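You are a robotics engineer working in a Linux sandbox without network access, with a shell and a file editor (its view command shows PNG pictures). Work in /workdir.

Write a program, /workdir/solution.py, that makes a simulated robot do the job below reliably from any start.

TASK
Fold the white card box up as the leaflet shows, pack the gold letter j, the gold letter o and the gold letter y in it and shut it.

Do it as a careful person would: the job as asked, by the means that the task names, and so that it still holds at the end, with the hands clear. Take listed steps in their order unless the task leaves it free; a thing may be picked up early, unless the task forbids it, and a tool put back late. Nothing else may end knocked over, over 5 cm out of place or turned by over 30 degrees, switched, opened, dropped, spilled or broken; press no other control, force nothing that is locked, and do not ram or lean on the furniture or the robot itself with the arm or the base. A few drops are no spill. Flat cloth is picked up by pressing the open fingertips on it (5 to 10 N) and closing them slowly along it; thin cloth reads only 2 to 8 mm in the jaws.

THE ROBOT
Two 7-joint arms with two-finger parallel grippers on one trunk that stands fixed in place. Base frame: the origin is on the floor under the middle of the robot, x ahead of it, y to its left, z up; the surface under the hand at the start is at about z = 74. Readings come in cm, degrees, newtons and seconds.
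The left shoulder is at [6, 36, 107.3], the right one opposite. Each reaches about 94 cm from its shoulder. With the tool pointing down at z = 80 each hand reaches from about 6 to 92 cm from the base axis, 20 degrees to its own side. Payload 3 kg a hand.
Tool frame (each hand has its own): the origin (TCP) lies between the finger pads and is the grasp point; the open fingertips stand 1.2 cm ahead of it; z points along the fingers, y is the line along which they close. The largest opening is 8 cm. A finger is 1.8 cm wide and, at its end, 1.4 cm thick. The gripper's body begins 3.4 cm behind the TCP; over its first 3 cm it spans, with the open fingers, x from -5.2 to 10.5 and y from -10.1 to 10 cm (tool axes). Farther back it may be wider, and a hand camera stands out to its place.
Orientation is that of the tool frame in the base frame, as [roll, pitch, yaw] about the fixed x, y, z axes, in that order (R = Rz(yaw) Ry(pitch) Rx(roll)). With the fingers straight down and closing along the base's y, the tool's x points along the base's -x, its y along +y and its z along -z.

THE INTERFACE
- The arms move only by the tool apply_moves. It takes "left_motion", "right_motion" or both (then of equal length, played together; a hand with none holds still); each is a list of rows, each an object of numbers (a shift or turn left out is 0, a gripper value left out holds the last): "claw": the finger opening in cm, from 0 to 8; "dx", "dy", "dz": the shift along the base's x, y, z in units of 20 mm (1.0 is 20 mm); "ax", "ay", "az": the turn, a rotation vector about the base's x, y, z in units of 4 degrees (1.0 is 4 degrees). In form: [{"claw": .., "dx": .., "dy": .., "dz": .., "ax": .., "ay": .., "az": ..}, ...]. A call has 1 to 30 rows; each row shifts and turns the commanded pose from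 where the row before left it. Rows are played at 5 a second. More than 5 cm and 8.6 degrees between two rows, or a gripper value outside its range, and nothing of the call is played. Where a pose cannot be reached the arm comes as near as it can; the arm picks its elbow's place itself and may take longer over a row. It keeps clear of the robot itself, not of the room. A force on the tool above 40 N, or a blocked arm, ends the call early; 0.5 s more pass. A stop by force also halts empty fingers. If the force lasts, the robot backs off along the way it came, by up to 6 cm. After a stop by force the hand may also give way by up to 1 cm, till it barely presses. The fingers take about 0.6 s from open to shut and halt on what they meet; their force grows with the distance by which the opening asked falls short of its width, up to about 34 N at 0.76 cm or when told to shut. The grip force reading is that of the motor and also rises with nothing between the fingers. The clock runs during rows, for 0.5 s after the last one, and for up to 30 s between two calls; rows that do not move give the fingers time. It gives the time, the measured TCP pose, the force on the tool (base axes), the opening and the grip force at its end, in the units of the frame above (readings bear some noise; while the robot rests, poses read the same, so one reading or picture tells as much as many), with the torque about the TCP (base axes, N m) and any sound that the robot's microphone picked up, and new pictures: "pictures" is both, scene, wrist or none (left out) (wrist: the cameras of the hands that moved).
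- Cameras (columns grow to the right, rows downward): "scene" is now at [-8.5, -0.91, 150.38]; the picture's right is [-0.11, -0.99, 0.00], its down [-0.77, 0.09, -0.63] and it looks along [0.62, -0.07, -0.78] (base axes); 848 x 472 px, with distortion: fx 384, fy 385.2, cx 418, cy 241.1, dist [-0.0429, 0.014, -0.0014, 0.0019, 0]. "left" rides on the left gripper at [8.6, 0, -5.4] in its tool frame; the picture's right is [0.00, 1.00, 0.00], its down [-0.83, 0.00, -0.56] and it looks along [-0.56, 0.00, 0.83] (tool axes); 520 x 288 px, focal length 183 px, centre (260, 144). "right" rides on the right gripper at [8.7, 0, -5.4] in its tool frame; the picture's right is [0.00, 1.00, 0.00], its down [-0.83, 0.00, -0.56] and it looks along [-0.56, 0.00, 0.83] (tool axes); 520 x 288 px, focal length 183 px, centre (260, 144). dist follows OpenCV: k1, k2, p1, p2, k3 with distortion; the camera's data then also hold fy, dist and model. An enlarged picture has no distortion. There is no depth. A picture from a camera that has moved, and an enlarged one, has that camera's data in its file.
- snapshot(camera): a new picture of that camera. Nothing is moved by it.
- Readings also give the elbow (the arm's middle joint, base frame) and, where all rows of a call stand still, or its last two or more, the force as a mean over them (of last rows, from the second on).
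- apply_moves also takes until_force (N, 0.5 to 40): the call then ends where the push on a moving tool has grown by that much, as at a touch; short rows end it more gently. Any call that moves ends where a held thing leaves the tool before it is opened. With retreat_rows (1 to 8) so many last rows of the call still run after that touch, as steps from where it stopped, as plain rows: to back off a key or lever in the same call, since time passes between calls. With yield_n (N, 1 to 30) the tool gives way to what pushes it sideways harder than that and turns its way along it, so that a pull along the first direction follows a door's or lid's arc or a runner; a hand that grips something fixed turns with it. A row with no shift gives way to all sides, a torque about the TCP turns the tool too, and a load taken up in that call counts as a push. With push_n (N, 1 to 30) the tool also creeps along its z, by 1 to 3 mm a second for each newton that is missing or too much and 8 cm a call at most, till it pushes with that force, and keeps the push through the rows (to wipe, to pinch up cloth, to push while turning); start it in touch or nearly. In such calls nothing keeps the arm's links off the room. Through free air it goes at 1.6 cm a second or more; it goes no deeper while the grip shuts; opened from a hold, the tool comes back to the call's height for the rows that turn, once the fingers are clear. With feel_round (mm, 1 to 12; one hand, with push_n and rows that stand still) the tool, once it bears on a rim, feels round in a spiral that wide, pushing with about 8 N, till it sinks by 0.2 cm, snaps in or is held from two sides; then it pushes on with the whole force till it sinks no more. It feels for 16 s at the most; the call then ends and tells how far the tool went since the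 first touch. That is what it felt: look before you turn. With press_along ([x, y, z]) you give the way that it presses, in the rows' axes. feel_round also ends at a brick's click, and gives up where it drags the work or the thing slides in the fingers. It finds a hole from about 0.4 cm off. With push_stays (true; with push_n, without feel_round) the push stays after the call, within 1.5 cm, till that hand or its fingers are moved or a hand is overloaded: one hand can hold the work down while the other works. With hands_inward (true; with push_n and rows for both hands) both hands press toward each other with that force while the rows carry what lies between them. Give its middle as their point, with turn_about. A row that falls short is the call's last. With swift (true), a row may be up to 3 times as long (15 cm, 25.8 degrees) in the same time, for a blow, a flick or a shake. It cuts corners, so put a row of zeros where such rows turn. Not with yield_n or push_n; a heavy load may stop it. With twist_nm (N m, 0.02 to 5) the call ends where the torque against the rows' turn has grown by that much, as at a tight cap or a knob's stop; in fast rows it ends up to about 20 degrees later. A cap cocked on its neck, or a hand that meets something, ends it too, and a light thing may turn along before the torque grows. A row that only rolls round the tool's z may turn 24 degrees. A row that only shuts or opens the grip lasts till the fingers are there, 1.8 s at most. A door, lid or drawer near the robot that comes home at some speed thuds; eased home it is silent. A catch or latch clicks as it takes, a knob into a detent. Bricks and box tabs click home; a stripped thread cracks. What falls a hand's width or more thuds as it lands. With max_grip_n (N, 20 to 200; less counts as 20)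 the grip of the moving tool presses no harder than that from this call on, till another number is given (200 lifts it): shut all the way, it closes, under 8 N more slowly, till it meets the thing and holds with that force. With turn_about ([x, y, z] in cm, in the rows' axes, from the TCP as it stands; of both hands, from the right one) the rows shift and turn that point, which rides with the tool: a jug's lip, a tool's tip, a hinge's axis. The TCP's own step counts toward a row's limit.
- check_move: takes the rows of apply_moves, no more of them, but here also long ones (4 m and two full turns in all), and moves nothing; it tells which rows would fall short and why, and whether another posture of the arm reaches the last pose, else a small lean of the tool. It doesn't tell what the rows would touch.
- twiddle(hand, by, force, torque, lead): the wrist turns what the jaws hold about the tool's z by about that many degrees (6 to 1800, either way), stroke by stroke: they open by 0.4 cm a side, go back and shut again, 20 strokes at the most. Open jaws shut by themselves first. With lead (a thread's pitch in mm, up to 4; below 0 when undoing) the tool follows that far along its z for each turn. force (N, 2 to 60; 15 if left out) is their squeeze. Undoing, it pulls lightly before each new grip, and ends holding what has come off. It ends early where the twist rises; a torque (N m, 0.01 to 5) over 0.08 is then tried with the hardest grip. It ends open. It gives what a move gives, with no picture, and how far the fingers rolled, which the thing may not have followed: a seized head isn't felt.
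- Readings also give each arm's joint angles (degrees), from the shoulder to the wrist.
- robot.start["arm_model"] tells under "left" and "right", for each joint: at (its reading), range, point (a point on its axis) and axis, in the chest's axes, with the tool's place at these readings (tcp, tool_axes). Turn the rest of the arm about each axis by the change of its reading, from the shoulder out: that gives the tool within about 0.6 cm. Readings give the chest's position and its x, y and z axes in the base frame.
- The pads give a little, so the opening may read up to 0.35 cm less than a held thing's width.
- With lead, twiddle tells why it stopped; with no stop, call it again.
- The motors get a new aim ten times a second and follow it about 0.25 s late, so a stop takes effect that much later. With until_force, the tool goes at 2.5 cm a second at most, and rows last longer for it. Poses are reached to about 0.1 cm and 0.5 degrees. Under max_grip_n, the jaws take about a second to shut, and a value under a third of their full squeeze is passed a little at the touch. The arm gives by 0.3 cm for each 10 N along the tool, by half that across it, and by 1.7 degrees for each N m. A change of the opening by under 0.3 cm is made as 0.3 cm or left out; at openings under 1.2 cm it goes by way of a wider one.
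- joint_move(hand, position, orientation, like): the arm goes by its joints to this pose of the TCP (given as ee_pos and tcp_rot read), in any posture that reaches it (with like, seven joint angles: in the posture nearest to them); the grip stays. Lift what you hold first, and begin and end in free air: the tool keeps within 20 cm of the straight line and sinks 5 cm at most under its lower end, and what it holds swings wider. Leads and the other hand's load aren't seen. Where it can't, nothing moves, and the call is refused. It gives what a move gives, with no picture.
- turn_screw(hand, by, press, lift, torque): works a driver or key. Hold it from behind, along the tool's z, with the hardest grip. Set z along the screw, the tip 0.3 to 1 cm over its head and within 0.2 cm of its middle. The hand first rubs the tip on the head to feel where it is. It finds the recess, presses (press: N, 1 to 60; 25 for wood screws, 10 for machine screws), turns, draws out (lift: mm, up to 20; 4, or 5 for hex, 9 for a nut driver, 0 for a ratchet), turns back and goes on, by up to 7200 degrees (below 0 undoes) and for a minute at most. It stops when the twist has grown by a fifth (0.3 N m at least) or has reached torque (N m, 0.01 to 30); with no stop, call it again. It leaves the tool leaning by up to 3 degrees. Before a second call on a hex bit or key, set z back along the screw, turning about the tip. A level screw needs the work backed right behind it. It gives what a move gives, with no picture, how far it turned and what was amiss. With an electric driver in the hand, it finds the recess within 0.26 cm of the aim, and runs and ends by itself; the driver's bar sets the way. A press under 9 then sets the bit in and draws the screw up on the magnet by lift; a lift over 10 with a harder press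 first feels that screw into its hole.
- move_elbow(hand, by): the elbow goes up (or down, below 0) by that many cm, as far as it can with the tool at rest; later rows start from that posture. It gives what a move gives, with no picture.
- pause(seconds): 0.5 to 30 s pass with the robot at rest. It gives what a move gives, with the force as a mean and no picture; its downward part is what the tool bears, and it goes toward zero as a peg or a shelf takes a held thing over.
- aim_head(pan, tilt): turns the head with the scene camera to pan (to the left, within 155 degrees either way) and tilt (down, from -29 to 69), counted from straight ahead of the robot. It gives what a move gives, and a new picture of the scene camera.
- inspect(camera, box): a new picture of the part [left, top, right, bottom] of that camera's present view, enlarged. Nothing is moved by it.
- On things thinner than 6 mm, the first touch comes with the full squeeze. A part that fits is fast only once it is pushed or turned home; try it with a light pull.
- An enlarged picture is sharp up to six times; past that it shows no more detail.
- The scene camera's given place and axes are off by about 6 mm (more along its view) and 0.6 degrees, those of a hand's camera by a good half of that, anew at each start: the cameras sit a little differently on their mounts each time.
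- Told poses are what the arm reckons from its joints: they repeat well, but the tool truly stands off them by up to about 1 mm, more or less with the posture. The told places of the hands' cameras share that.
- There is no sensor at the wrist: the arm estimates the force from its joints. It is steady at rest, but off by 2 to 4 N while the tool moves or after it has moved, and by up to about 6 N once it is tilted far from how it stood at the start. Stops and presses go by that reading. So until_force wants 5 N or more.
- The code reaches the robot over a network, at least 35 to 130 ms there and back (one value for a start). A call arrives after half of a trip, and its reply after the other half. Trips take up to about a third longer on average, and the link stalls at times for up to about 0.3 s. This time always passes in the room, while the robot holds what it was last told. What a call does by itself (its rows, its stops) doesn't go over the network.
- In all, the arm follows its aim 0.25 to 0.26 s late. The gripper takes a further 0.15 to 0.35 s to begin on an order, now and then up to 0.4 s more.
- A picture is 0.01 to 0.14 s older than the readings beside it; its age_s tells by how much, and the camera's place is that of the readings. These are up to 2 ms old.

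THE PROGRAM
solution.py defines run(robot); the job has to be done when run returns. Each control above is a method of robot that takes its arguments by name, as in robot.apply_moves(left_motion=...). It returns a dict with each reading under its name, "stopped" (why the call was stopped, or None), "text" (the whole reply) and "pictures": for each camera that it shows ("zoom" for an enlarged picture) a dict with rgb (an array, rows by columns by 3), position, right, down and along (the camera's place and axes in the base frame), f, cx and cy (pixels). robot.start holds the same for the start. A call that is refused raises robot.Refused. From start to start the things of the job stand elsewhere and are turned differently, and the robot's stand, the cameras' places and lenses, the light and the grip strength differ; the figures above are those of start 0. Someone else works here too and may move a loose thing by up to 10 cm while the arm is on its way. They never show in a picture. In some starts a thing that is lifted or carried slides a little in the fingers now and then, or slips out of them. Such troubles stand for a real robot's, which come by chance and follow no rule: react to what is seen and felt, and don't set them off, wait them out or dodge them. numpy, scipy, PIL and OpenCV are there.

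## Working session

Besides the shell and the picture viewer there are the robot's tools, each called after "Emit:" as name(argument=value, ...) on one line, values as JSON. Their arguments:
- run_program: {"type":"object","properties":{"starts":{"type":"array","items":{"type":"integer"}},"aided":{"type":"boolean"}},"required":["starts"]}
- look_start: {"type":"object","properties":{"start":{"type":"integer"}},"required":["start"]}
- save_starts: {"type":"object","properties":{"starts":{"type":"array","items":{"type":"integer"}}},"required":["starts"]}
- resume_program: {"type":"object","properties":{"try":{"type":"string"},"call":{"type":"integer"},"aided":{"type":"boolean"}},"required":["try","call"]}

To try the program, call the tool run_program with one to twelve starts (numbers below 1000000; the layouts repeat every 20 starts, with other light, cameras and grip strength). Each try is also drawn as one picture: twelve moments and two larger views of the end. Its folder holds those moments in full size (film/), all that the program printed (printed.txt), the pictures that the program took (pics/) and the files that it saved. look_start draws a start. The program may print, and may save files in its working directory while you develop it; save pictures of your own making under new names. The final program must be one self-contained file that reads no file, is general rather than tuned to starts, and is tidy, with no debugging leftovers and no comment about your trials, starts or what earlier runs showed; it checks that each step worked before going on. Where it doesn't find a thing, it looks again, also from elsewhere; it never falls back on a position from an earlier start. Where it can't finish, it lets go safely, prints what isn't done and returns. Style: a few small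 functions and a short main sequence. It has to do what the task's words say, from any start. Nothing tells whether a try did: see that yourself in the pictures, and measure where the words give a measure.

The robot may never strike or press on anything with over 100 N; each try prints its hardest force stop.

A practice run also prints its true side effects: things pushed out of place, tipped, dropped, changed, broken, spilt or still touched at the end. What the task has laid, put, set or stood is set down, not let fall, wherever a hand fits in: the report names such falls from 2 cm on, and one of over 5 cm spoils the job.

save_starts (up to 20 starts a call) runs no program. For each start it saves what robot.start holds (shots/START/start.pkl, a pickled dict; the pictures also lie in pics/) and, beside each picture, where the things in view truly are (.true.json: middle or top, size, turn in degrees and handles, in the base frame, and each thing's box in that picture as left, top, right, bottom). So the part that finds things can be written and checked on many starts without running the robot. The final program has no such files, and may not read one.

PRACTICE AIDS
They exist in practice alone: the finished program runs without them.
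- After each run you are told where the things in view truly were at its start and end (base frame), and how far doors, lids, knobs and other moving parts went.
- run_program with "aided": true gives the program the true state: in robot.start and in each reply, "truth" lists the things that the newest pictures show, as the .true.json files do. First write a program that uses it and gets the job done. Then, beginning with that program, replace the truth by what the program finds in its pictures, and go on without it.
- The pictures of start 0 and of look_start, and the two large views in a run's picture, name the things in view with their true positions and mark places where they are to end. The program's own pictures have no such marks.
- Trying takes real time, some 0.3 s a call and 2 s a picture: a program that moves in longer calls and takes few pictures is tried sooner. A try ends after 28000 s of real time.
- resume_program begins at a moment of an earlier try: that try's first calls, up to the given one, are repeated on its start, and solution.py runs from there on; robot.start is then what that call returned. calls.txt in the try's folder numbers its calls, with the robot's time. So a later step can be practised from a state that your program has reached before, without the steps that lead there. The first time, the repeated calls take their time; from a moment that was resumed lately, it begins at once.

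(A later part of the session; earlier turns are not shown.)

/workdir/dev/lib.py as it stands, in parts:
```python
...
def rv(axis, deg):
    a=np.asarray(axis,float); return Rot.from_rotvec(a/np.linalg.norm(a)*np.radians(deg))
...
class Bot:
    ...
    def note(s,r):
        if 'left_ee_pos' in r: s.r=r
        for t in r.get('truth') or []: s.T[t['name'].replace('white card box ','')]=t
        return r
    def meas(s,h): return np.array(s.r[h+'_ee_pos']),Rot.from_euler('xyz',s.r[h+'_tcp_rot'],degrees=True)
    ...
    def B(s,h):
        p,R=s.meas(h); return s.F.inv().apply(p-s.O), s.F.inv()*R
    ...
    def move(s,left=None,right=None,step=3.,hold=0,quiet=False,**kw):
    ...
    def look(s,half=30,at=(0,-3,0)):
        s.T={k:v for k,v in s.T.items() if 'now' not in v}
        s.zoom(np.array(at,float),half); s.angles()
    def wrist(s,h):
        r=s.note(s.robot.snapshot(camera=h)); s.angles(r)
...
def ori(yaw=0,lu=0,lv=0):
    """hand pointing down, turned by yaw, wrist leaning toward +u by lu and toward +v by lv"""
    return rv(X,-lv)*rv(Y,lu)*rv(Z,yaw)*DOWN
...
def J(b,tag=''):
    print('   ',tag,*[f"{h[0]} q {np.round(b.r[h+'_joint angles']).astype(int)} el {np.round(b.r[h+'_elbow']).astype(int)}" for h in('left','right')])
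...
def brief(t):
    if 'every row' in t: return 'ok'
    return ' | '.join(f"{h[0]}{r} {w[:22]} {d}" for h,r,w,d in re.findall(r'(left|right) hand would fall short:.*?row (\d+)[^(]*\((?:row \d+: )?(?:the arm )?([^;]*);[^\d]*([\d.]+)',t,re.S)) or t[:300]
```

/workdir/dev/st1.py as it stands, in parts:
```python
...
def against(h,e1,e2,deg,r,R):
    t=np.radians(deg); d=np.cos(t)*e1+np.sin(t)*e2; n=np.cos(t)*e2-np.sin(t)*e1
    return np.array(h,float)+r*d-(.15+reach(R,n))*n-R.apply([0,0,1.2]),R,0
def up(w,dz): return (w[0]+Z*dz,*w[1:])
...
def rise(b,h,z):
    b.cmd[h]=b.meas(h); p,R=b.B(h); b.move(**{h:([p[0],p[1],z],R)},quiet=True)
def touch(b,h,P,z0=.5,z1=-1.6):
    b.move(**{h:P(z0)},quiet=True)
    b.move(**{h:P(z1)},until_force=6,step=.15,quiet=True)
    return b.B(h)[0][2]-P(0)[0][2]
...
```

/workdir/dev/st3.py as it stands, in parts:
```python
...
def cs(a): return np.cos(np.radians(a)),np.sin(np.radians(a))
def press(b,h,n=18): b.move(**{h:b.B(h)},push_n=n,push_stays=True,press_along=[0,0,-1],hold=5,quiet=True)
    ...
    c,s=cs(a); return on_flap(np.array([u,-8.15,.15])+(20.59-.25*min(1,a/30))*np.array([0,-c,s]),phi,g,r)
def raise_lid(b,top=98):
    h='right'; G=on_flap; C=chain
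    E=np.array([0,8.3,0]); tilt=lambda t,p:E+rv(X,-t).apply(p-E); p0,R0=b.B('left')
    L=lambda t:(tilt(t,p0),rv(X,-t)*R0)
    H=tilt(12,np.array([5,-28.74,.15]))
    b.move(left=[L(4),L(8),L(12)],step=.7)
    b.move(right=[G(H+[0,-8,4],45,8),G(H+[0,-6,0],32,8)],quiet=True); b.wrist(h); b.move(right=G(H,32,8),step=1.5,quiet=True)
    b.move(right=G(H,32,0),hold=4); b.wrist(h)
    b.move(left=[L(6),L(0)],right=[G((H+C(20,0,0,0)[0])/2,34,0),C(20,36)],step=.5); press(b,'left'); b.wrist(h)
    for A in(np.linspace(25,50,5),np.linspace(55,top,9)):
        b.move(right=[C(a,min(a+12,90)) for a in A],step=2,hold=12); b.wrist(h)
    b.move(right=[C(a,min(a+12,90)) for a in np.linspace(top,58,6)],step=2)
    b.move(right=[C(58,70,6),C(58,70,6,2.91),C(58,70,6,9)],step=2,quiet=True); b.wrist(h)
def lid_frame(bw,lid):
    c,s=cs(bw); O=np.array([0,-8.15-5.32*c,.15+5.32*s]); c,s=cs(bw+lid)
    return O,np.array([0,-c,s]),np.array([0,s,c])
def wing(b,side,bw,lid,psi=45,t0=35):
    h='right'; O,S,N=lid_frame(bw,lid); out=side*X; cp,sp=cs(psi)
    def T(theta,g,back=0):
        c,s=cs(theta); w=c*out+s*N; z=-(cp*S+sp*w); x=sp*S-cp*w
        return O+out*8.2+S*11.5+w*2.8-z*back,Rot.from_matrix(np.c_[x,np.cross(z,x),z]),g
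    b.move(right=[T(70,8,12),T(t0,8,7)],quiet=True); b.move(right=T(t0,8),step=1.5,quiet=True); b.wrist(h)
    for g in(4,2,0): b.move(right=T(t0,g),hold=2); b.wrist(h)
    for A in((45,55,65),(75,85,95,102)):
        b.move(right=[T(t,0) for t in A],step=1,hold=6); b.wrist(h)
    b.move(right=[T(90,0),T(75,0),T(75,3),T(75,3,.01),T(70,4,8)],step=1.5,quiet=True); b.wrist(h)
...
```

Emit:
resume_program(try="052_start0", call=147, aided=true)

```text
start 0: the program ran to its end; ended at 331 s after 34 calls; force stops 0; side effects: letter box front is still touched; letter box inner is still touched; picture: runs/053_start0/film.png
truly, at the start (base frame, cm): white card box middle [56.5, -11.9, 75.3], turned 177.0 degrees; gold letter j middle [72.7, 12.4, 76.0], turned -86.0 degrees; white card box inside top [56.5, -12.1, 75.5], turned 177.0 degrees; gold letter o middle [58.1, 14.6, 76.0], turned -97.0 degrees; gold letter y middle [49.2, 15.1, 76.0], turned -148.0 degrees; white card box right side middle [45.2, -11.4, 75.3], turned to -0.0 degrees (shut 90.0, open 0.0); white card box right back ear middle [44.7, -22.1, 75.3], turned to 0.0 degrees (shut 90.0, open 0.0); white card box back wall middle [56.0, -22.7, 75.3], turned to -0.0 degrees (shut 90.0, open 0.0); red t-shirt middle [76.0, 37.5, 77.6], its own corners (two of the hem, then the upper outer ends) [[75.6, 45.4, 74.5], [76.4, 38.2, 74.5], [66.2, 32.6, 74.5], [83.7, 43.0, 74.5]], the middle of its top edge [73.7, 29.1, 74.9], 20% lying open; shirt basket middle [75.1, 37.8, 78.0], turned -180.0 degrees; white card box right front ear middle [45.7, -0.6, 75.3], turned to -0.0 degrees (shut 90.0, open 0.0); white card box right lid wing middle [45.3, -32.9, 75.3], turned to 0.0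 degrees (shut 90.0, open 0.0); white card box front wall middle [57.0, -1.1, 75.3], turned to -0.0 degrees (shut 90.0, open 0.0); white card box lid middle [55.5, -33.0, 75.3], turned to 0.0 degrees (shut 90.0, open 0.0); white card box left side middle [67.8, -12.5, 75.3], turned to -0.0 degrees (shut 90.0, open 0.0); packing board middle [67.2, -15.1, 74.6], turned -93.0 degrees
truly, at the end (base frame, cm): white card box middle [52.3, -11.8, 75.3], turned 177.0 degrees; gold letter j middle [72.7, 12.4, 76.0], turned -86.0 degrees; white card box inside top [52.3, -12.0, 75.5], turned 177.0 degrees; gold letter o middle [58.1, 14.5, 76.0], turned -97.0 degrees; gold letter y middle [49.2, 15.1, 76.0], turned -148.0 degrees; white card box right front ear middle [46.9, -3.7, 78.1], turned to 89.6 degrees (shut 90.0, open 0.0); white card box inner wall middle [52.7, -4.3, 78.1], turned to 100.0 degrees (shut 90.0, open 0.0); white card box front wall middle [52.7, -3.7, 78.0], turned to 89.7 degrees (shut 90.0, open 0.0); white card box wall top middle [52.7, -4.0, 80.7], turned to 80.4 degrees (shut 90.0, open 0.0); white card box right side middle [43.6, -11.4, 78.0], turned to 88.8 degrees (shut 90.0, open 0.0); white card box left side middle [61.0, -12.2, 78.0], turned to 90.1 degrees (shut 90.0, open 0.0); white card box right back ear middle [46.2, -19.4, 78.1], turned to 89.2 degrees (shut 90.0, open 0.0); white card box left back ear middle [57.7, -20.1, 78.0], turned to 85.6 degrees (shut 90.0, open 0.0); white card box back wall middle [51.8, -22.2, 76.8], turned to 32.3 degrees (shut 90.0, open 0.0); white card box lid flap middle [51.1, -38.0, 89.3], turned to 1.0 degrees (shut 90.0, open 0.0); packing board middle [67.2, -15.1, 74.6], turned -93.0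 degrees
truly, parts that move: white card box right side turns from 90 (shut) to 0 (open) degrees: -0 at the start, -0 to 88.8 on the way, 88.8 at the end; white card box right back ear turns from 90 (shut) to 0 (open) degrees: 0 at the start, 0 to 89.3 on the way, 89.2 at the end; white card box back wall turns from 90 (shut) to 0 (open) degrees: -0 at the start, -0 to 34.5 on the way, 32.3 at the end; white card box right front ear turns from 90 (shut) to 0 (open) degrees: -0 at the start, -0 to 90 on the way, 89.6 at the end; white card box right lid wing turns from 90 (shut) to 0 (open) degrees: 0 at the start, 0 to 0 on the way, 0 at the end; white card box front wall turns from 90 (shut) to 0 (open) degrees: -0 at the start, -0 to 90.4 on the way, 89.7 at the end; white card box lid turns from 90 (shut) to 0 (open) degrees: 0 at the start, -0.9 to 21.2 on the way, 7 at the end; white card box left side turns from 90 (shut) to 0 (open) degrees: -0 at the start, -0 to 90.4 on the way, 90.1 at the end
 0.0 0.0 F -3 1 0 g3.98 
    fw=90 iw=101 lbe=86 ls=90 lid=8 lf=1 rbe=89 rfe=90 rs=89 wt=80 @0.0,0.0,0
r 10.4 -20.2 11.8 e -0.1 0.0 -0.0 F -2 2 1 g2.00 
    fw=90 iw=101 lbe=86 llw=2 ls=90 lid=8 lf=1 rbe=89 rfe=90 rs=89 wt=80 @0.0,0.0,0
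r 10.5 -20.1 11.9 e -0.0 0.1 0.0 F -1 3 -0 g0.39 
    fw=90 iw=101 lbe=86 lfe=90 llw=31 ls=90 lid=6 lf=1 rfe=90 rs=89 wt=80 @0.0,0.0,1
r 9.4 -19.6 12.5 e -0.0 -0.0 -0.1 F -0 3 1 g0.35 
    fw=90 iw=101 lbe=86 llw=62 ls=90 lid=7 lf=1 rbe=89 rfe=90 rs=89 wt=80 @0.0,0.0,0
r 7.6 -19.5 12.7 e -0.0 -0.1 -0.0 F 1 -1 2 g0.31 
    fw=90 iw=100 lbe=86 llw=101 ls=90 lid=9 lf=1 rbe=89 rfe=90 rs=89 wt=80 @-0.1,-0.1,0
    fw=90 iw=100 lbe=86 llw=53 ls=90 lid=8 lf=1 rbe=89 rfe=90 rs=89 wt=80 @-0.1,-0.1,0
    fw=90 iw=100 lbe=86 llw=53 ls=90 lid=8 lf=1 rbe=89 rfe=90 rs=89 wt=80 @-0.1,-0.1,0
   SHORT right [1.61 0.8  4.67]
   STOP  ['right hand out of reach, approached as far as the arm can: row 10 (row 10: joint 4 at its end (1 is at the shoulder); short by 0.5 cm and 3.0 degrees)']
   SHORT right [-2.18 -1.03  9.57]
   STOP  ['right hand out of reach, approached as far as the arm can: row 1 (row 1: joint 4 at its end (1 is at the shoulder); short by 0.9 cm and 2.0 degrees)']
    fw=90 iw=100 lbe=86 ls=90 lid=8 lf=1 rbe=89 rfe=90 rs=89 wt=80 @0.0,-0.1,0
   SHORT right [-1.95 -0.94  9.11]
r -12.4 -21.1 21.0 e -1.9 -0.9 9.1 F -2 2 -1 g4.00 21deg 
   STOP  ['right hand out of reach, approached as far as the arm can: row 1 (row 1: joint 4 at its end (1 is at the shoulder); short by 2.0 cm and 5.0 degrees)']
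    fw=90 iw=100 lbe=86 ls=90 lid=8 lf=1 rbe=89 rfe=90 rs=89 wt=80 @0.0,-0.1,0
   SHORT right [-1.73 -0.87  8.66]
r -12.2 -21.1 20.5 e -1.7 -0.9 8.7 F -1 1 0 g2.00 21deg 
   STOP  ['right hand out of reach, approached as far as the arm can: row 1 (row 1: joint 4 at its end (1 is at the shoulder); short by 1.9 cm and 4.0 degrees)']
    fw=90 iw=100 lbe=86 ls=90 lid=8 lf=1 rbe=89 rfe=90 rs=89 wt=80 @0.0,-0.1,0
r -10.5 -20.1 11.9 e 0.0 0.0 0.0 F -1 2 -0 g0.00 
    bw=32 fw=90 iw=100 ls=90 lid=7 lf=1 rbe=89 rfe=90 rs=89 wt=80 @0.0,-0.1,0
r -9.4 -19.6 12.5 e -0.0 -0.0 -0.1 F -0 1 0 g0.00 
    bw=32 fw=90 iw=100 ls=90 lid=7 lf=1 rbe=89 rfe=90 rs=89 wt=80 @0.0,-0.1,0
r -7.6 -19.5 12.8 e -0.0 -0.0 0.0 F -0 1 1 g0.00 
    bw=32 fw=90 iw=100 ls=90 lid=7 lf=1 rbe=89 rfe=90 rs=89 wt=80 @0.0,-0.1,0
    fw=90 iw=100 lbe=86 ls=90 lid=7 lf=1 rbe=89 rfe=90 rs=89 wt=80 @0.0,-0.1,0
    bw=32 fw=90 iw=100 lbe=86 ls=90 lf=1 rbe=89 rfe=90 rs=89 wt=80 @0.0,0.0,0
```

```bash
cd /workdir
cat dev/st1.py dev/st2.py dev/st3.py - <<'E' | dev/mk.sh
def run(robot):
    b=Bot(robot); b.O=np.array([52.3,-11.8,75.2]); b.F=rv(Z,-3); J(b)
    print(robot.start.get('arm_model',{}).get('right',{}) and '')
    b.move(left=[(b.B('left')[0],b.B('left')[1],3),([-4,10,20],ori(0))],quiet=True); b.move(left=([-4,40,30],ori(0)),quiet=True)
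    O,S,N=lid_frame(34,7)
    def T(side,theta,psi,flip,up=0):
        out=side*X; cp,sp=cs(psi)
        c,s=cs(theta); w=c*out+s*N; z=-(cp*S+sp*w); x=(sp*S-cp*w)*flip
        return O+out*8.2+S*(11.5+up)+w*2.8,Rot.from_matrix(np.c_[x,np.cross(z,x),z])
    for side,boxes in((-1,[(43,-17,0),(48,-12,0),(48,-9,0),(47,-6,-6),(52,-12,-3)]),(1,[(43,-17,0),(47,-6,-6),(57,-2,-1),(63,-20,6),(63,-10,0)])):
      for box in boxes:
        b.O=np.array([box[0],box[1],75.2]); b.F=rv(Z,box[2]); out=[]
        for psi in(25,35):
          for flip in(1,-1):
            way=[([0,-28,28],ori(90 if (flip>0)==(side>0) else 90)),T(side,80,psi,flip,7),T(side,35,psi,flip,7),T(side,35,psi,flip),T(side,70,psi,flip),T(side,102,psi,flip)]
            rows=[dict(zip(('dx','dy','dz','ax','ay','az'),map(float,[*(d/2),*(a/4)]))) for d,a,c,_ in b.rows('right',way,99)]
            out.append(f'{psi}/{flip}:'+brief(robot.check_move(right_motion=rows)['text'])[:40])
        print(side,box,*out)
E
```

```text
(no output)
```

Emit:
resume_program(try="052_start0", call=147, aided=true)

```text
start 0: the program ran to its end; ended at 292 s after 42 calls; force stops 0; side effects: none; picture: runs/054_start0/film.png
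truly, at the start (base frame, cm): white card box middle [56.5, -11.9, 75.3], turned 177.0 degrees; gold letter j middle [72.7, 12.4, 76.0], turned -86.0 degrees; white card box inside top [56.5, -12.1, 75.5], turned 177.0 degrees; gold letter o middle [58.1, 14.6, 76.0], turned -97.0 degrees; gold letter y middle [49.2, 15.1, 76.0], turned -148.0 degrees; white card box right side middle [45.2, -11.4, 75.3], turned to -0.0 degrees (shut 90.0, open 0.0); white card box right back ear middle [44.7, -22.1, 75.3], turned to 0.0 degrees (shut 90.0, open 0.0); white card box back wall middle [56.0, -22.7, 75.3], turned to -0.0 degrees (shut 90.0, open 0.0); red t-shirt middle [76.0, 37.5, 77.6], its own corners (two of the hem, then the upper outer ends) [[75.6, 45.4, 74.5], [76.4, 38.2, 74.5], [66.2, 32.6, 74.5], [83.7, 43.0, 74.5]], the middle of its top edge [73.7, 29.1, 74.9], 20% lying open; shirt basket middle [75.1, 37.8, 78.0], turned -180.0 degrees; white card box right front ear middle [45.7, -0.6, 75.3], turned to -0.0 degrees (shut 90.0, open 0.0); white card box right lid wing middle [45.3, -32.9, 75.3], turned to 0.0 degrees (shut 90.0, open 0.0); white card box front wall middle [57.0, -1.1, 75.3], turned to -0.0 degrees (shut 90.0, open 0.0); white card box lid middle [55.5, -33.0, 75.3], turned to 0.0 degrees (shut 90.0, open 0.0); white card box left side middle [67.8, -12.5, 75.3], turned to -0.0 degrees (shut 90.0, open 0.0); packing board middle [67.2, -15.1, 74.6], turned -93.0 degrees
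truly, at the end (base frame, cm): white card box middle [52.3, -11.8, 75.3], turned 177.0 degrees; gold letter j middle [72.7, 12.4, 76.0], turned -86.0 degrees; white card box inside top [52.3, -12.0, 75.5], turned 177.0 degrees; gold letter o middle [58.1, 14.5, 76.0], turned -97.0 degrees; gold letter y middle [49.2, 15.1, 76.0], turned -148.0 degrees; white card box lid flap middle [51.1, -37.5, 89.8], turned to 1.1 degrees (shut 90.0, open 0.0); white card box left lid wing middle [61.7, -30.8, 83.6], turned to 0.2 degrees (shut 90.0, open 0.0); white card box lid middle [51.4, -30.1, 83.3], turned to 7.3 degrees (shut 90.0, open 0.0); white card box right lid wing middle [41.2, -29.9, 83.6], turned to 0.0 degrees (shut 90.0, open 0.0); white card box left back ear middle [57.6, -20.1, 78.0], turned to 85.9 degrees (shut 90.0, open 0.0); white card box back wall middle [51.8, -22.2, 76.8], turned to 33.9 degrees (shut 90.0, open 0.0); red t-shirt middle [76.0, 37.5, 77.6], its own corners (two of the hem, then the upper outer ends) [[75.6, 45.4, 74.5], [76.4, 38.2, 74.5], [66.2, 32.6, 74.5], [83.7, 43.0, 74.5]], the middle of its top edge [73.7, 29.1, 74.9], 20% lying open; shirt basket middle [75.1, 37.8, 78.0], turned -180.0 degrees; white card box wall top middle [52.6, -4.0, 80.7], turned to 79.5 degrees (shut 90.0, open 0.0); white card box right back ear middle [46.1, -19.4, 78.1], turned to 89.3 degrees (shut 90.0, open 0.0); white card box front wall middle [52.6, -3.6, 78.0], turned to 89.6 degrees (shut 90.0, open 0.0)
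truly, parts that move: white card box right side turns from 90 (shut) to 0 (open) degrees: -0 at the start, -0 to 88.8 on the way, 88.8 at the end; white card box right back ear turns from 90 (shut) to 0 (open) degrees: 0 at the start, 0 to 89.3 on the way, 89.3 at the end; white card box back wall turns from 90 (shut) to 0 (open) degrees: -0 at the start, -0 to 34 on the way, 33.9 at the end; white card box right front ear turns from 90 (shut) to 0 (open) degrees: -0 at the start, -0 to 89.6 on the way, 89.6 at the end; white card box right lid wing turns from 90 (shut) to 0 (open) degrees: 0 at the start, 0 to 0 on the way, 0 at the end; white card box front wall turns from 90 (shut) to 0 (open) degrees: -0 at the start, -0 to 90 on the way, 89.6 at the end; white card box lid turns from 90 (shut) to 0 (open) degrees: 0 at the start, 0 to 7.3 on the way, 7.3 at the end; white card box left side turns from 90 (shut) to 0 (open) degrees: -0 at the start, -0 to 90.1 on the way, 90.1 at the end
     l q [-10  50  54 119 -78  45  92] el [ 34  34 124] r q [-91  49  96 115 -49  78 -35] el [ 14 -59 129]

   SHORT left [-0.03  0.12 -0.92]
-1 (43, -17, 0) 25/1:r3 joint 4, 7 at its end  0.6 25/-1:r4 joint 4 at its end (1  6.6 35/1:r3 joint 4 at its end (1  1.4 35/-1:r3 joint 4 at its end (1  1.5
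-1 (48, -12, 0) 25/1:r4 joint 4, 7 at its end  2.4 25/-1:ok 35/1:r3 joint 4 at its end (1  0.6 35/-1:r3 joint 4 at its end (1  0.6
-1 (48, -9, 0) 25/1:ok 25/-1:ok 35/1:r3 joint 4 at its end (1  0.9 35/-1:r3 joint 4 at its end (1  0.8
-1 (47, -6, -6) 25/1:r3 joint 4 at its end (1  1.7 25/-1:r3 joint 4 at its end (1  1.8 35/1:r3 joint 4 at its end (1  1.9 35/-1:r3 joint 4 at its end (1  1.9
-1 (52, -12, -3) 25/1:ok 25/-1:ok 35/1:ok 35/-1:ok
1 (43, -17, 0) 25/1:ok 25/-1:r2 joint 2, 7 at its end  1.5 35/1:ok 35/-1:r2 joint 2, 7 at its end  1.2
1 (47, -6, -6) 25/1:ok 25/-1:r6 joint 2, 7 at its end  0.7 35/1:ok 35/-1:r6 joint 2, 7 at its end  0.4
1 (57, -2, -1) 25/1:ok 25/-1:r2 joint 2, 7 at its end  0.6 35/1:ok 35/-1:r2 joint 2, 7 at its end  0.4
1 (63, -20, 6) 25/1:r3 is stretched 0.3 25/-1:r2 joint 2, 7 at its end  2.9 35/1:r3 is stretched 0.7 35/-1:r2 joint 2, 7 at its end  2.8
1 (63, -10, 0) 25/1:ok 25/-1:r2 joint 2, 7 at its end  1.6 35/1:ok 35/-1:r2 joint 2, 7 at its end  1.5
```

```bash
cd /workdir
python3 - <<'E'
s=open('dev/st3.py').read()
i=s.index('def wing(')
s=s[:i]+'''def wing(b,side,bw=34,lid=7,psi=26,t0=35):
    h='right'; O,S,N=lid_frame(bw,lid); out=side*X; cp,sp=cs(psi)
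    def T(theta,g,back=0,under=0):
        c,s=cs(theta); w=c*out+s*N; z=-(cp*S+sp*w); x=sp*S-cp*w
        return O+out*8.2+S*(11.5+back)+w*2.8+under*(s*out-c*N),Rot.from_matrix(np.c_[x,np.cross(z,x),z]),g
    b.move(right=[up(T(80,8,7),3),T(t0,8,7,1.3)],quiet=True); b.move(right=T(t0,8,0,1.3),step=2,quiet=True)
    b.move(right=[T(t0,5),T(t0,0)],hold=3,step=.5); b.wrist(h)
    b.move(right=[T(t,0) for t in(45,55,65,75,85,95,103)],step=1,hold=8); b.wrist(h)
    b.move(right=[T(90,0),T(75,0),T(70,4),T(70,4,.01),up(T(80,4,7),3)],step=2,quiet=True); b.wrist(h)
def crease_wing(b,side,start=50):
    h='right'
    def P(a,gam,g,lean,dz=0):
        """inner finger's far corner on the lid, a inside the hinge"""
        c,s=cs(gam); R=ori(90,-side*lean,gam/3); y=R.apply(Y); y=y*np.sign(y[0])*side
        p=np.array([side*(8.2-a),-8.15-16*c,.3+16*s+dz])
        return p+y*(g/2+1.35)-R.apply(Z)*1.2,R,g
    b.move(right=[up(P(5,start,8,6),6)],quiet=True)
    b.move(right=[P(5,a,8,6,.8) for a in np.linspace(start,0,7)]+[P(6.2,0,8,6,.6)],step=2); b.wrist(h)
    z=touch(b,h,lambda z:P(6.2,0,8,6,z))-.15; print('z',z)
    for G in(((7,12),(6,17),(5,20)),((4,20),(3,20),(2.4,20))):
        b.move(right=[P(6.2,0,g,l,z) for g,l in G],step=.25,hold=2); b.wrist(h)
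    b.note(b.robot.pause(seconds=5)); b.wrist(h)
    b.move(right=[P(6.2,0,2.4,20,.6),P(6.2,0,5,20,.6),P(5,0,8,10,.6),P(5,0,8,10,.61)],step=1,quiet=True); b.wrist(h)
    b.move(right=[P(5,a,8,6,.8) for a in(12,24,36)]+[up(P(5,36,8,6),6)],step=2,quiet=True); b.wrist(h)
'''
open('dev/st3.py','w').write(s)
E
cat dev/st1.py dev/st2.py dev/st3.py - <<'E' | dev/mk.sh
def run(robot):
    b=Bot(robot); b.O=np.array([52.3,-11.8,75.2]); b.F=rv(Z,-3)
    wing(b,1); wing(b,-1); crease_wing(b,1); crease_wing(b,-1,36); b.move(right=([10,-35,30],ori(60)),quiet=True); b.look()
E
```

```text
(no output)
```

Emit:
resume_program(try="052_start0", call=147, aided=true)

```text
start 0: the program ran to its end; ended at 370 s after 49 calls; force stops 0; side effects: letter box front is still touched; letter box inner is still touched; picture: runs/055_start0/film.png
truly, at the start (base frame, cm): white card box middle [56.5, -11.9, 75.3], turned 177.0 degrees; gold letter j middle [72.7, 12.4, 76.0], turned -86.0 degrees; white card box inside top [56.5, -12.1, 75.5], turned 177.0 degrees; gold letter o middle [58.1, 14.6, 76.0], turned -97.0 degrees; gold letter y middle [49.2, 15.1, 76.0], turned -148.0 degrees; white card box right side middle [45.2, -11.4, 75.3], turned to -0.0 degrees (shut 90.0, open 0.0); white card box right back ear middle [44.7, -22.1, 75.3], turned to 0.0 degrees (shut 90.0, open 0.0); white card box back wall middle [56.0, -22.7, 75.3], turned to -0.0 degrees (shut 90.0, open 0.0); red t-shirt middle [76.0, 37.5, 77.6], its own corners (two of the hem, then the upper outer ends) [[75.6, 45.4, 74.5], [76.4, 38.2, 74.5], [66.2, 32.6, 74.5], [83.7, 43.0, 74.5]], the middle of its top edge [73.7, 29.1, 74.9], 20% lying open; shirt basket middle [75.1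, 37.8, 78.0], turned -180.0 degrees; white card box right front ear middle [45.7, -0.6, 75.3], turned to -0.0 degrees (shut 90.0, open 0.0); white card box right lid wing middle [45.3, -32.9, 75.3], turned to 0.0 degrees (shut 90.0, open 0.0); white card box front wall middle [57.0, -1.1, 75.3], turned to -0.0 degrees (shut 90.0, open 0.0); white card box lid middle [55.5, -33.0, 75.3], turned to 0.0 degrees (shut 90.0, open 0.0); white card box left side middle [67.8, -12.5, 75.3], turned to -0.0 degrees (shut 90.0, open 0.0); packing board middle [67.2, -15.1, 74.6], turned -93.0 degrees
truly, at the end (base frame, cm): white card box middle [52.6, -11.7, 75.3], turned 179.0 degrees; gold letter j middle [72.7, 12.4, 76.0], turned -86.0 degrees; white card box inside top [52.6, -11.9, 75.5], turned 179.0 degrees; gold letter o middle [58.1, 14.5, 76.0], turned -97.0 degrees; gold letter y middle [49.2, 15.1, 76.0], turned -148.0 degrees; white card box right front ear middle [47.0, -3.8, 78.1], turned to 89.6 degrees (shut 90.0, open 0.0); white card box inner wall middle [52.7, -4.2, 78.1], turned to 99.6 degrees (shut 90.0, open 0.0); white card box front wall middle [52.7, -3.5, 78.0], turned to 89.9 degrees (shut 90.0, open 0.0); white card box wall top middle [52.7, -3.9, 80.7], turned to 80.8 degrees (shut 90.0, open 0.0); white card box right side middle [43.9, -11.6, 78.0], turned to 88.8 degrees (shut 90.0, open 0.0); white card box left side middle [61.2, -11.9, 78.0], turned to 90.0 degrees (shut 90.0, open 0.0); white card box right back ear middle [46.7, -19.5, 78.1], turned to 89.2 degrees (shut 90.0, open 0.0); white card box left back ear middle [58.2, -19.9, 78.0], turned to 85.1 degrees (shut 90.0, open 0.0); white card box back wall middle [52.4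, -22.5, 75.4], turned to 0.0 degrees (shut 90.0, open 0.0); packing board middle [67.2, -15.1, 74.6], turned -93.0 degrees; white card box lid middle [52.2, -32.8, 75.7], turned to 2.6 degrees (shut 90.0, open 0.0)
truly, parts that move: white card box right side turns from 90 (shut) to 0 (open) degrees: -0 at the start, -0 to 88.8 on the way, 88.8 at the end; white card box right back ear turns from 90 (shut) to 0 (open) degrees: 0 at the start, 0 to 89.3 on the way, 89.2 at the end; white card box back wall turns from 90 (shut) to 0 (open) degrees: -0 at the start, -0.8 to 37.4 on the way, 0 at the end; white card box right front ear turns from 90 (shut) to 0 (open) degrees: -0 at the start, -0 to 89.6 on the way, 89.6 at the end; white card box right lid wing turns from 90 (shut) to 0 (open) degrees: 0 at the start, 0 to 126.2 on the way, 73.4 at the end; white card box front wall turns from 90 (shut) to 0 (open) degrees: -0 at the start, -0 to 90 on the way, 89.9 at the end; white card box lid turns from 90 (shut) to 0 (open) degrees: 0 at the start, 0 to 7.4 on the way, 2.6 at the end; white card box left side turns from 90 (shut) to 0 (open) degrees: -0 at the start, -0 to 90.1 on the way, 90 at the end
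r 10.4 -20.3 11.8 e -0.1 -0.1 -0.1 F -1 3 1 g0.26 
    bw=34 fw=90 iw=101 lbe=86 llw=34 ls=90 lid=7 lf=1 rbe=89 rfe=90 rs=89 wt=80 @0.0,0.0,1
r 7.6 -19.6 12.8 e -0.0 -0.2 0.1 F 1 -2 3 g0.26 
    bw=37 fw=90 iw=101 lbe=86 llw=103 ls=90 lid=5 rbe=89 rfe=90 rs=89 wt=80 @-0.1,-0.1,0
    fw=90 iw=100 lbe=86 llw=55 ls=90 lid=6 rbe=89 rfe=90 rs=89 wt=80 @0.0,0.0,0
r -10.5 -20.2 11.8 e -0.0 -0.0 -0.1 F -2 1 0 g0.28 
    bw=34 fw=90 iw=100 lbe=86 ls=90 lid=7 rbe=89 rfe=90 rlw=34 rs=89 wt=80 @-0.1,-0.1,0
r -7.7 -19.5 12.7 e -0.1 -0.1 -0.0 F -3 2 -0 g0.28 
    bw=33 fw=90 iw=100 llw=55 ls=90 lid=7 rbe=89 rfe=90 rlw=102 rs=89 wt=80 @-0.1,-0.1,0
    fw=90 iw=100 lbe=86 ls=90 lid=6 rbe=89 rfe=90 rlw=54 rs=89 wt=80 @-0.1,-0.1,0
r 7.1 -24.1 2.5 e -0.1 0.0 -0.1 F -2 1 1 g7.97 
    fw=90 iw=100 lbe=85 llw=55 ls=90 lid=2 rbe=89 rfe=90 rs=89 wt=80 @0.0,-0.1,0
z -0.1026535529238802
r 5.4 -24.2 2.8 e 0.2 -0.1 0.2 F 3 -0 6 g5.00 
    bw=-1 fw=90 iw=100 llw=96 ls=90 rbe=89 rfe=90 rlw=54 rs=89 wt=80 @-0.1,-0.1,-1
r 4.2 -24.3 2.4 e 0.3 -0.1 0.2 F 4 -2 6 g2.49 
    fw=90 iw=100 llw=135 ls=90 rbe=89 rfe=90 rlw=54 rs=89 wt=81 @-0.3,-0.2,-2
    fw=90 iw=100 llw=136 ls=90 rbe=89 rfe=90 rlw=54 rs=89 wt=81 @-0.4,-0.1,-2
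    fw=90 iw=100 lbe=85 llw=79 ls=90 lid=2 rbe=89 rfe=90 rs=89 wt=81 @-0.3,-0.1,-1
    fw=90 iw=100 lbe=85 lfe=90 llw=79 ls=90 lid=3 rbe=89 rfe=90 rs=89 wt=81 @-0.2,-0.1,-1
r -7.2 -24.2 2.5 e 0.0 -0.0 -0.1 F -1 1 1 g7.94 
    fw=90 iw=100 llw=79 ls=90 lid=2 rbe=89 rfe=90 rlw=54 rs=89 wt=81 @-0.2,-0.1,0
z -0.15265355292387825
r -5.3 -24.2 2.8 e -0.1 -0.0 0.2 F -6 -2 7 g4.92 
    fw=90 iw=100 llw=79 ls=90 rbe=89 rfe=90 rlw=93 rs=89 wt=81 @0.1,0.1,1
r -4.1 -24.1 2.4 e -0.1 0.0 0.2 F -8 1 11 g2.48 
    fw=90 iw=100 llw=79 ls=90 rbe=89 rfe=90 rlw=126 rs=89 wt=81 @0.4,0.2,3
    fw=90 iw=100 llw=79 ls=90 rbe=89 rfe=90 rlw=126 rs=89 wt=81 @0.4,0.2,3
    fw=90 iw=100 llw=79 ls=90 lid=2 rbe=89 rfe=90 rlw=73 rs=89 wt=81 @0.4,0.1,2
    fw=90 iw=100 lbe=85 ls=90 lid=2 rbe=89 rfe=90 rlw=73 rs=89 wt=81 @0.3,0.1,2
    fw=90 iw=100 lbe=85 ls=90 lid=3 rbe=89 rfe=90 rs=89 wt=81 @0.3,0.1,2
```

```bash
cd /workdir
python3 - <<'E'
s=open('dev/st3.py').read()
s=s.replace("P(6.2,0,8,6,z))-.15","P(6.2,0,8,6,z))-.55")
i=s.index('def raise_lid('); j=s.index('def lid_frame(')
s=s[:i]+'''def take_flap(b):
    h='right'; G=on_flap; C=chain
    E=np.array([0,8.3,0]); tilt=lambda t,p:E+rv(X,-t).apply(p-E); b.cmd['left']=b.meas('left'); p0,R0=b.B('left')
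    L=lambda t:(tilt(t,p0),rv(X,-t)*R0)
    H=tilt(12,np.array([5,-28.74,.15]))
    b.move(left=[L(4),L(8),L(12)],step=.7)
    b.move(right=[G(H+[0,-8,8],60,8),G(H+[0,-6,0],32,8)],quiet=True); b.move(right=G(H,32,8),step=1.5,quiet=True)
    b.move(right=G(H,32,0),hold=4); b.wrist(h)
    b.move(left=[L(6),L(0)],right=[G((H+C(20,0,0,0)[0])/2,34,0),C(20,36)],step=.5); press(b,'left')
def raise_lid(b,top=98):
    h='right'; C=chain
    take_flap(b)
    b.move(right=[C(a,min(a+12,90)) for a in np.linspace(25,top,14)],step=2,hold=12); b.wrist(h)
    b.move(right=[C(a,min(a+12,90)) for a in np.linspace(top,58,6)],step=2)
    b.move(right=[C(58,70,6),C(58,70,6,2.91),C(58,70,6,9)],step=2,quiet=True); b.wrist(h)
def fold_flap(b):
    h='right'; C=chain
    take_flap(b)
    b.move(right=[C(15,70),C(12,90),C(12,110),C(12,127)],step=1,hold=15); b.wrist(h)
    b.move(right=[C(a,127) for a in np.linspace(15,62,8)],step=2,hold=12); b.wrist(h)
    b.move(right=[C(52,118),C(42,108),C(42,108,6),C(42,108,6,2.91),C(42,108,6,9)],step=2,quiet=True); b.wrist(h)
'''+s[j:]
open('dev/st3.py','w').write(s)
E
cat dev/st1.py dev/st2.py dev/st3.py - <<'E' | dev/mk.sh
def run(robot):
    b=Bot(robot); b.O=np.array([52.3,-11.8,75.2]); b.F=rv(Z,-3)
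    wing(b,1); wing(b,-1); crease_wing(b,1); crease_wing(b,-1,20); fold_flap(b); b.move(right=([10,-35,30],ori(60)),quiet=True); b.look()
E
```

```text
(no output)
```

Emit:
resume_program(try="052_start0", call=147, aided=true)

```text
start 0: the program ran to its end; ended at 397 s after 62 calls; force stops 0; side effects: letter box front is still touched; letter box inner is still touched; picture: runs/056_start0/film.png
truly, at the start (base frame, cm): white card box middle [56.5, -11.9, 75.3], turned 177.0 degrees; gold letter j middle [72.7, 12.4, 76.0], turned -86.0 degrees; white card box inside top [56.5, -12.1, 75.5], turned 177.0 degrees; gold letter o middle [58.1, 14.6, 76.0], turned -97.0 degrees; gold letter y middle [49.2, 15.1, 76.0], turned -148.0 degrees; white card box right side middle [45.2, -11.4, 75.3], turned to -0.0 degrees (shut 90.0, open 0.0); white card box right back ear middle [44.7, -22.1, 75.3], turned to 0.0 degrees (shut 90.0, open 0.0); white card box back wall middle [56.0, -22.7, 75.3], turned to -0.0 degrees (shut 90.0, open 0.0); red t-shirt middle [76.0, 37.5, 77.6], its own corners (two of the hem, then the upper outer ends) [[75.6, 45.4, 74.5], [76.4, 38.2, 74.5], [66.2, 32.6, 74.5], [83.7, 43.0, 74.5]], the middle of its top edge [73.7, 29.1, 74.9], 20% lying open; shirt basket middle [75.1, 37.8, 78.0], turned -180.0 degrees; white card box right front ear middle [45.7, -0.6, 75.3], turned to -0.0 degrees (shut 90.0, open 0.0); white card box right lid wing middle [45.3, -32.9, 75.3], turned to 0.0 degrees (shut 90.0, open 0.0); white card box front wall middle [57.0, -1.1, 75.3], turned to -0.0 degrees (shut 90.0, open 0.0); white card box lid middle [55.5, -33.0, 75.3], turned to 0.0 degrees (shut 90.0, open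 0.0); white card box left side middle [67.8, -12.5, 75.3], turned to -0.0 degrees (shut 90.0, open 0.0); packing board middle [67.2, -15.1, 74.6], turned -93.0 degrees
truly, at the end (base frame, cm): white card box middle [52.5, -11.8, 75.3], turned 178.0 degrees; gold letter j middle [72.7, 12.4, 76.0], turned -86.0 degrees; white card box inside top [52.5, -11.9, 75.5], turned 178.0 degrees; gold letter o middle [58.1, 14.5, 76.0], turned -97.0 degrees; gold letter y middle [49.2, 15.1, 76.0], turned -148.0 degrees; white card box right front ear middle [47.0, -3.8, 78.1], turned to 89.8 degrees (shut 90.0, open 0.0); white card box inner wall middle [52.7, -4.3, 78.1], turned to 99.0 degrees (shut 90.0, open 0.0); white card box front wall middle [52.7, -3.6, 78.0], turned to 90.2 degrees (shut 90.0, open 0.0); white card box wall top middle [52.7, -4.0, 80.7], turned to 81.4 degrees (shut 90.0, open 0.0); white card box right side middle [43.8, -11.5, 78.0], turned to 88.9 degrees (shut 90.0, open 0.0); white card box left side middle [61.1, -12.1, 78.0], turned to 89.9 degrees (shut 90.0, open 0.0); white card box right back ear middle [46.4, -19.5, 78.1], turned to 89.2 degrees (shut 90.0, open 0.0); white card box left back ear middle [57.9, -20.0, 78.0], turned to 85.3 degrees (shut 90.0, open 0.0); white card box back wall middle [52.1, -22.6, 75.6], turned to 5.1 degrees (shut 90.0, open 0.0); packing board middle [67.2, -15.1, 74.6], turned -93.0 degrees; white card box lid flap middle [51.5, -40.9, 80.7], turned to 62.3 degrees (shut 90.0, open 0.0)
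truly, parts that move: white card box right side turns from 90 (shut) to 0 (open) degrees: -0 at the start, -0 to 88.9 on the way, 88.9 at the end; white card box right back ear turns from 90 (shut) to 0 (open) degrees: 0 at the start, 0 to 89.3 on the way, 89.2 at the end; white card box back wall turns from 90 (shut) to 0 (open) degrees: -0 at the start, -0.8 to 49.8 on the way, 5.1 at the end; white card box right front ear turns from 90 (shut) to 0 (open) degrees: -0 at the start, -0 to 89.8 on the way, 89.8 at the end; white card box right lid wing turns from 90 (shut) to 0 (open) degrees: 0 at the start, 0 to 149.2 on the way, 87.4 at the end; white card box front wall turns from 90 (shut) to 0 (open) degrees: -0 at the start, -0 to 90.2 on the way, 90.2 at the end; white card box lid turns from 90 (shut) to 0 (open) degrees: 0 at the start, 0 to 16 on the way, 5.3 at the end; white card box left side turns from 90 (shut) to 0 (open) degrees: -0 at the start, -0 to 90.1 on the way, 89.9 at the end
rfe=90 rs=89 wt=80 @-0.1,-0.1,0
    fw=90 iw=100 lbe=86 llw=55 ls=90 lid=6 rbe=89 rfe=90 rs=89 wt=80 @0.0,0.0,0
r -10.6 -20.2 11.8 e -0.1 -0.1 -0.1 F -1 2 0 g0.28 
    bw=34 fw=90 iw=100 lbe=86 ls=90 lid=7 rbe=89 rfe=90 rlw=34 rs=89 wt=80 @-0.1,-0.1,0
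r -7.7 -19.5 12.7 e -0.1 -0.0 -0.1 F -1 1 -0 g0.28 
    bw=34 fw=90 iw=100 llw=55 ls=90 lid=7 rbe=89 rfe=90 rlw=102 rs=89 wt=80 @-0.1,-0.1,0
    fw=90 iw=100 lbe=86 ls=90 lid=7 rbe=89 rfe=90 rlw=54 rs=89 wt=80 @-0.1,-0.1,0
r 7.1 -24.1 2.6 e -0.1 0.1 -0.1 F -0 0 2 g7.96 
    fw=90 iw=100 lbe=85 llw=55 ls=90 lid=2 rbe=89 rfe=90 rs=89 wt=81 @0.0,-0.1,0
z -0.5026535529238803
r 5.5 -24.2 2.7 e 0.3 -0.0 0.5 F 4 2 12 g4.96 
    bw=-1 fw=90 iw=100 llw=102 ls=90 rbe=89 rfe=90 rlw=54 rs=89 wt=81 @0.0,-0.1,0
r 4.3 -24.2 2.3 e 0.3 -0.0 0.5 F 5 1 10 g2.40 
    bw=-1 fw=90 iw=100 llw=150 ls=90 rbe=89 rfe=90 rlw=54 rs=89 wt=81 @-0.1,-0.1,0
    bw=-1 fw=90 iw=100 llw=151 ls=90 rbe=89 rfe=90 rlw=54 rs=89 wt=81 @-0.1,-0.1,0
    fw=90 iw=100 lbe=85 llw=88 ls=90 lid=2 rbe=89 rfe=90 rs=89 wt=81 @-0.1,-0.1,0
    fw=90 iw=100 lbe=85 lfe=90 llw=88 ls=90 lid=3 rbe=89 rfe=90 rs=89 wt=81 @-0.1,-0.1,0
r -7.2 -24.1 2.5 e 0.0 0.0 -0.1 F -1 1 1 g7.95 
    fw=90 iw=100 llw=88 ls=90 lid=2 rbe=89 rfe=90 rlw=54 rs=89 wt=81 @-0.1,-0.1,0
z -0.5726535529238743
r -5.3 -24.1 2.6 e -0.1 0.0 0.4 F -9 3 15 g4.85 
    fw=90 iw=100 llw=88 ls=90 rbe=89 rfe=90 rlw=100 rs=89 wt=81 @0.0,0.0,1
r -4.0 -24.1 2.2 e -0.0 0.1 0.5 F -10 3 19 g2.31 
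    fw=90 iw=100 llw=88 ls=90 rbe=89 rfe=90 rlw=149 rs=89 wt=81 @0.2,0.1,1
    fw=90 iw=100 llw=88 ls=90 rbe=89 rfe=90 rlw=149 rs=89 wt=81 @0.2,0.0,2
    fw=90 iw=100 llw=88 ls=90 lid=2 rbe=89 rfe=90 rlw=87 rs=89 wt=81 @0.2,0.1,2
    fw=90 iw=100 lbe=85 ls=90 lid=3 rbe=89 rfe=90 rlw=87 rs=89 wt=81 @0.2,0.1,2
l -4.3 8.6 3.9 e -0.0 -0.1 -0.0 F -2 -2 17 g0.93 
r 4.9 -30.3 9.4 e -0.1 0.1 0.0 F -2 4 -0 g0.28 
    fw=90 iw=99 llw=88 ls=90 lid=5 lf=17 rbe=89 rfe=90 rlw=87 rs=89 wt=81 @0.1,0.2,1 tilt11
l -4.2 7.8 3.9 e 0.0 -0.0 -0.0 F 0 2 19 g0.93 
r 4.9 -29.7 8.9 e -0.1 -0.1 0.0 F -2 2 1 g0.28 
r 4.9 -26.4 6.7 e -0.1 0.0 -0.0 F -2 1 2 g0.28 
    bw=6 fw=90 iw=99 llw=88 ls=90 lid=8 lf=112 rbe=89 rfe=90 rlw=87 rs=89 wt=81 @0.2,0.0,1
r 4.9 -15.9 20.5 e -0.1 0.0 0.1 F -4 0 2 g0.28 
    bw=50 fw=90 iw=99 llw=88 ls=90 lid=16 lf=61 rbe=89 rfe=90 rlw=87 rs=89 wt=81 @0.2,0.0,1
    bw=5 fw=90 iw=99 lbe=85 llw=88 ls=90 lf=62 rbe=89 rfe=90 rs=89 wt=81 @0.2,0.0,1
    bw=5 fw=90 iw=99 lbe=85 ls=90 lf=62 rbe=89 rfe=90 rs=89 wt=81 @0.2,0.0,1
```

```bash
cd /workdir; tail -1 runs/056_start0/calls.txt
cat > dev/st4.py <<'E'
def corner(v,z,lean,x,yaw,u=0,g=8):
    """open fingertips, their edge at tool x placed on (v,z)"""
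    R=ori(yaw,0,lean); return np.array([u,v,z])-R.apply([x,0,1.2]),R,g
def press_wall(b):
    P=lambda z:corner(7.8,z,48,.9,-90)
    b.move(left=P(9),quiet=True)
    z=touch(b,'left',lambda z:P(5.7+z),.8,-1); print('wall top',z)
    b.move(left=b.B('left'),push_n=15,push_stays=True,press_along=[0,0,-1],hold=5)
def lift_lid(b):
    h='right'; C=chain
    b.move(right=[C(8,75,6,9),C(8,72,6)],quiet=True); b.move(right=C(8,72,0),hold=4); b.wrist(h)
    b.move(right=[C(a,min(a+64,140)) for a in np.linspace(15,92,12)],step=2,hold=20); b.wrist(h)
    b.move(right=[C(a,a+62) for a in(75,65,55)]+[C(55,117,7),C(55,117,7,2.91),C(55,117,7,10)],step=2,quiet=True); b.wrist(h)
def on_lid(alpha,s=3.5,lean=-45):
    c,n=cs(alpha); return corner(-8.15+s*c-.15*n,5.47+s*n+.15*c,lean,-.9 if alpha>-lean else .9,90)
def push_lid(b):
    h='right'; P=lambda v,z:corner(v,z,-45,-.9,90)
    b.move(right=[(np.array([2,-33,26]),ori(45,0,-10),8),P(-33,12),P(-25,7.5)],quiet=True); b.wrist(h)
    b.move(right=[P(-21,11),P(-15,12),P(-11,10)],step=1.5); b.wrist(h)
    b.move(right=[P(-8.3,7.3)],step=1,hold=10); b.wrist(h)
    for A in((90,75,60),(50,),(42,),(33,)):
        b.move(right=[on_lid(a) for a in A],step=.4,hold=2); b.wrist(h)
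def on_flap_face(alpha,f,r):
    c,s=cs(alpha); p,R,_=against([0,-8.15+15.27*c,5.47+15.27*s],np.array([0,c,s]),np.array([0,s,-c]),f,r,ori(-90,0,22)); return p,R,8
def tuck(b):
    b.cmd['left']=b.meas('left'); F=on_flap_face
    b.move(left=[corner(8.3,6.3,48,.9,-90),corner(13,7,48,.9,-90),corner(13,14,30,.9,-90)],quiet=True); b.wrist('left')
    b.move(right=on_lid(24),step=.3); b.wrist('left')
    b.move(left=[F(24,f,3.6) for f in(40,60,75,90,100,108)],step=.8,hold=1); b.wrist('left')
    for a,f,r in((18,108,3.6),(13,104,2.5)):
        b.move(left=F(a,f,r),right=on_lid(a),step=.4,hold=1); b.wrist('left')
    P=lambda v,z:corner(v,z,22,.9,-90)
    b.move(left=[P(10,7),P(10,11),P(5.5,11)],quiet=True); b.wrist('left')
    b.move(left=P(5.5,5.2),until_force=15,step=.3); b.wrist('left')
    b.cmd['right']=b.meas('right'); b.move(right=up(b.B('right'),6),quiet=True); rise(b,'left',14); b.wrist('left')
E
cat dev/st1.py dev/st2.py dev/st3.py dev/st4.py - <<'E' | dev/mk.sh
def run(robot):
    b=Bot(robot); b.O=np.array([52.5,-11.8,75.2]); b.F=rv(Z,-2)
    p,R=b.B('left'); b.move(left=[(p,R,3),(p+Z*.01,R),(p+Z*7,R)],quiet=True)
    press_wall(b); lift_lid(b); push_lid(b); tuck(b)
    b.move(right=([10,-35,30],ori(60)),left=([0,30,30],ori(-60)),quiet=True); b.look(); b.note(robot.pause(seconds=10)); b.look()
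E
```

```text
209 396.5 s inspect
```

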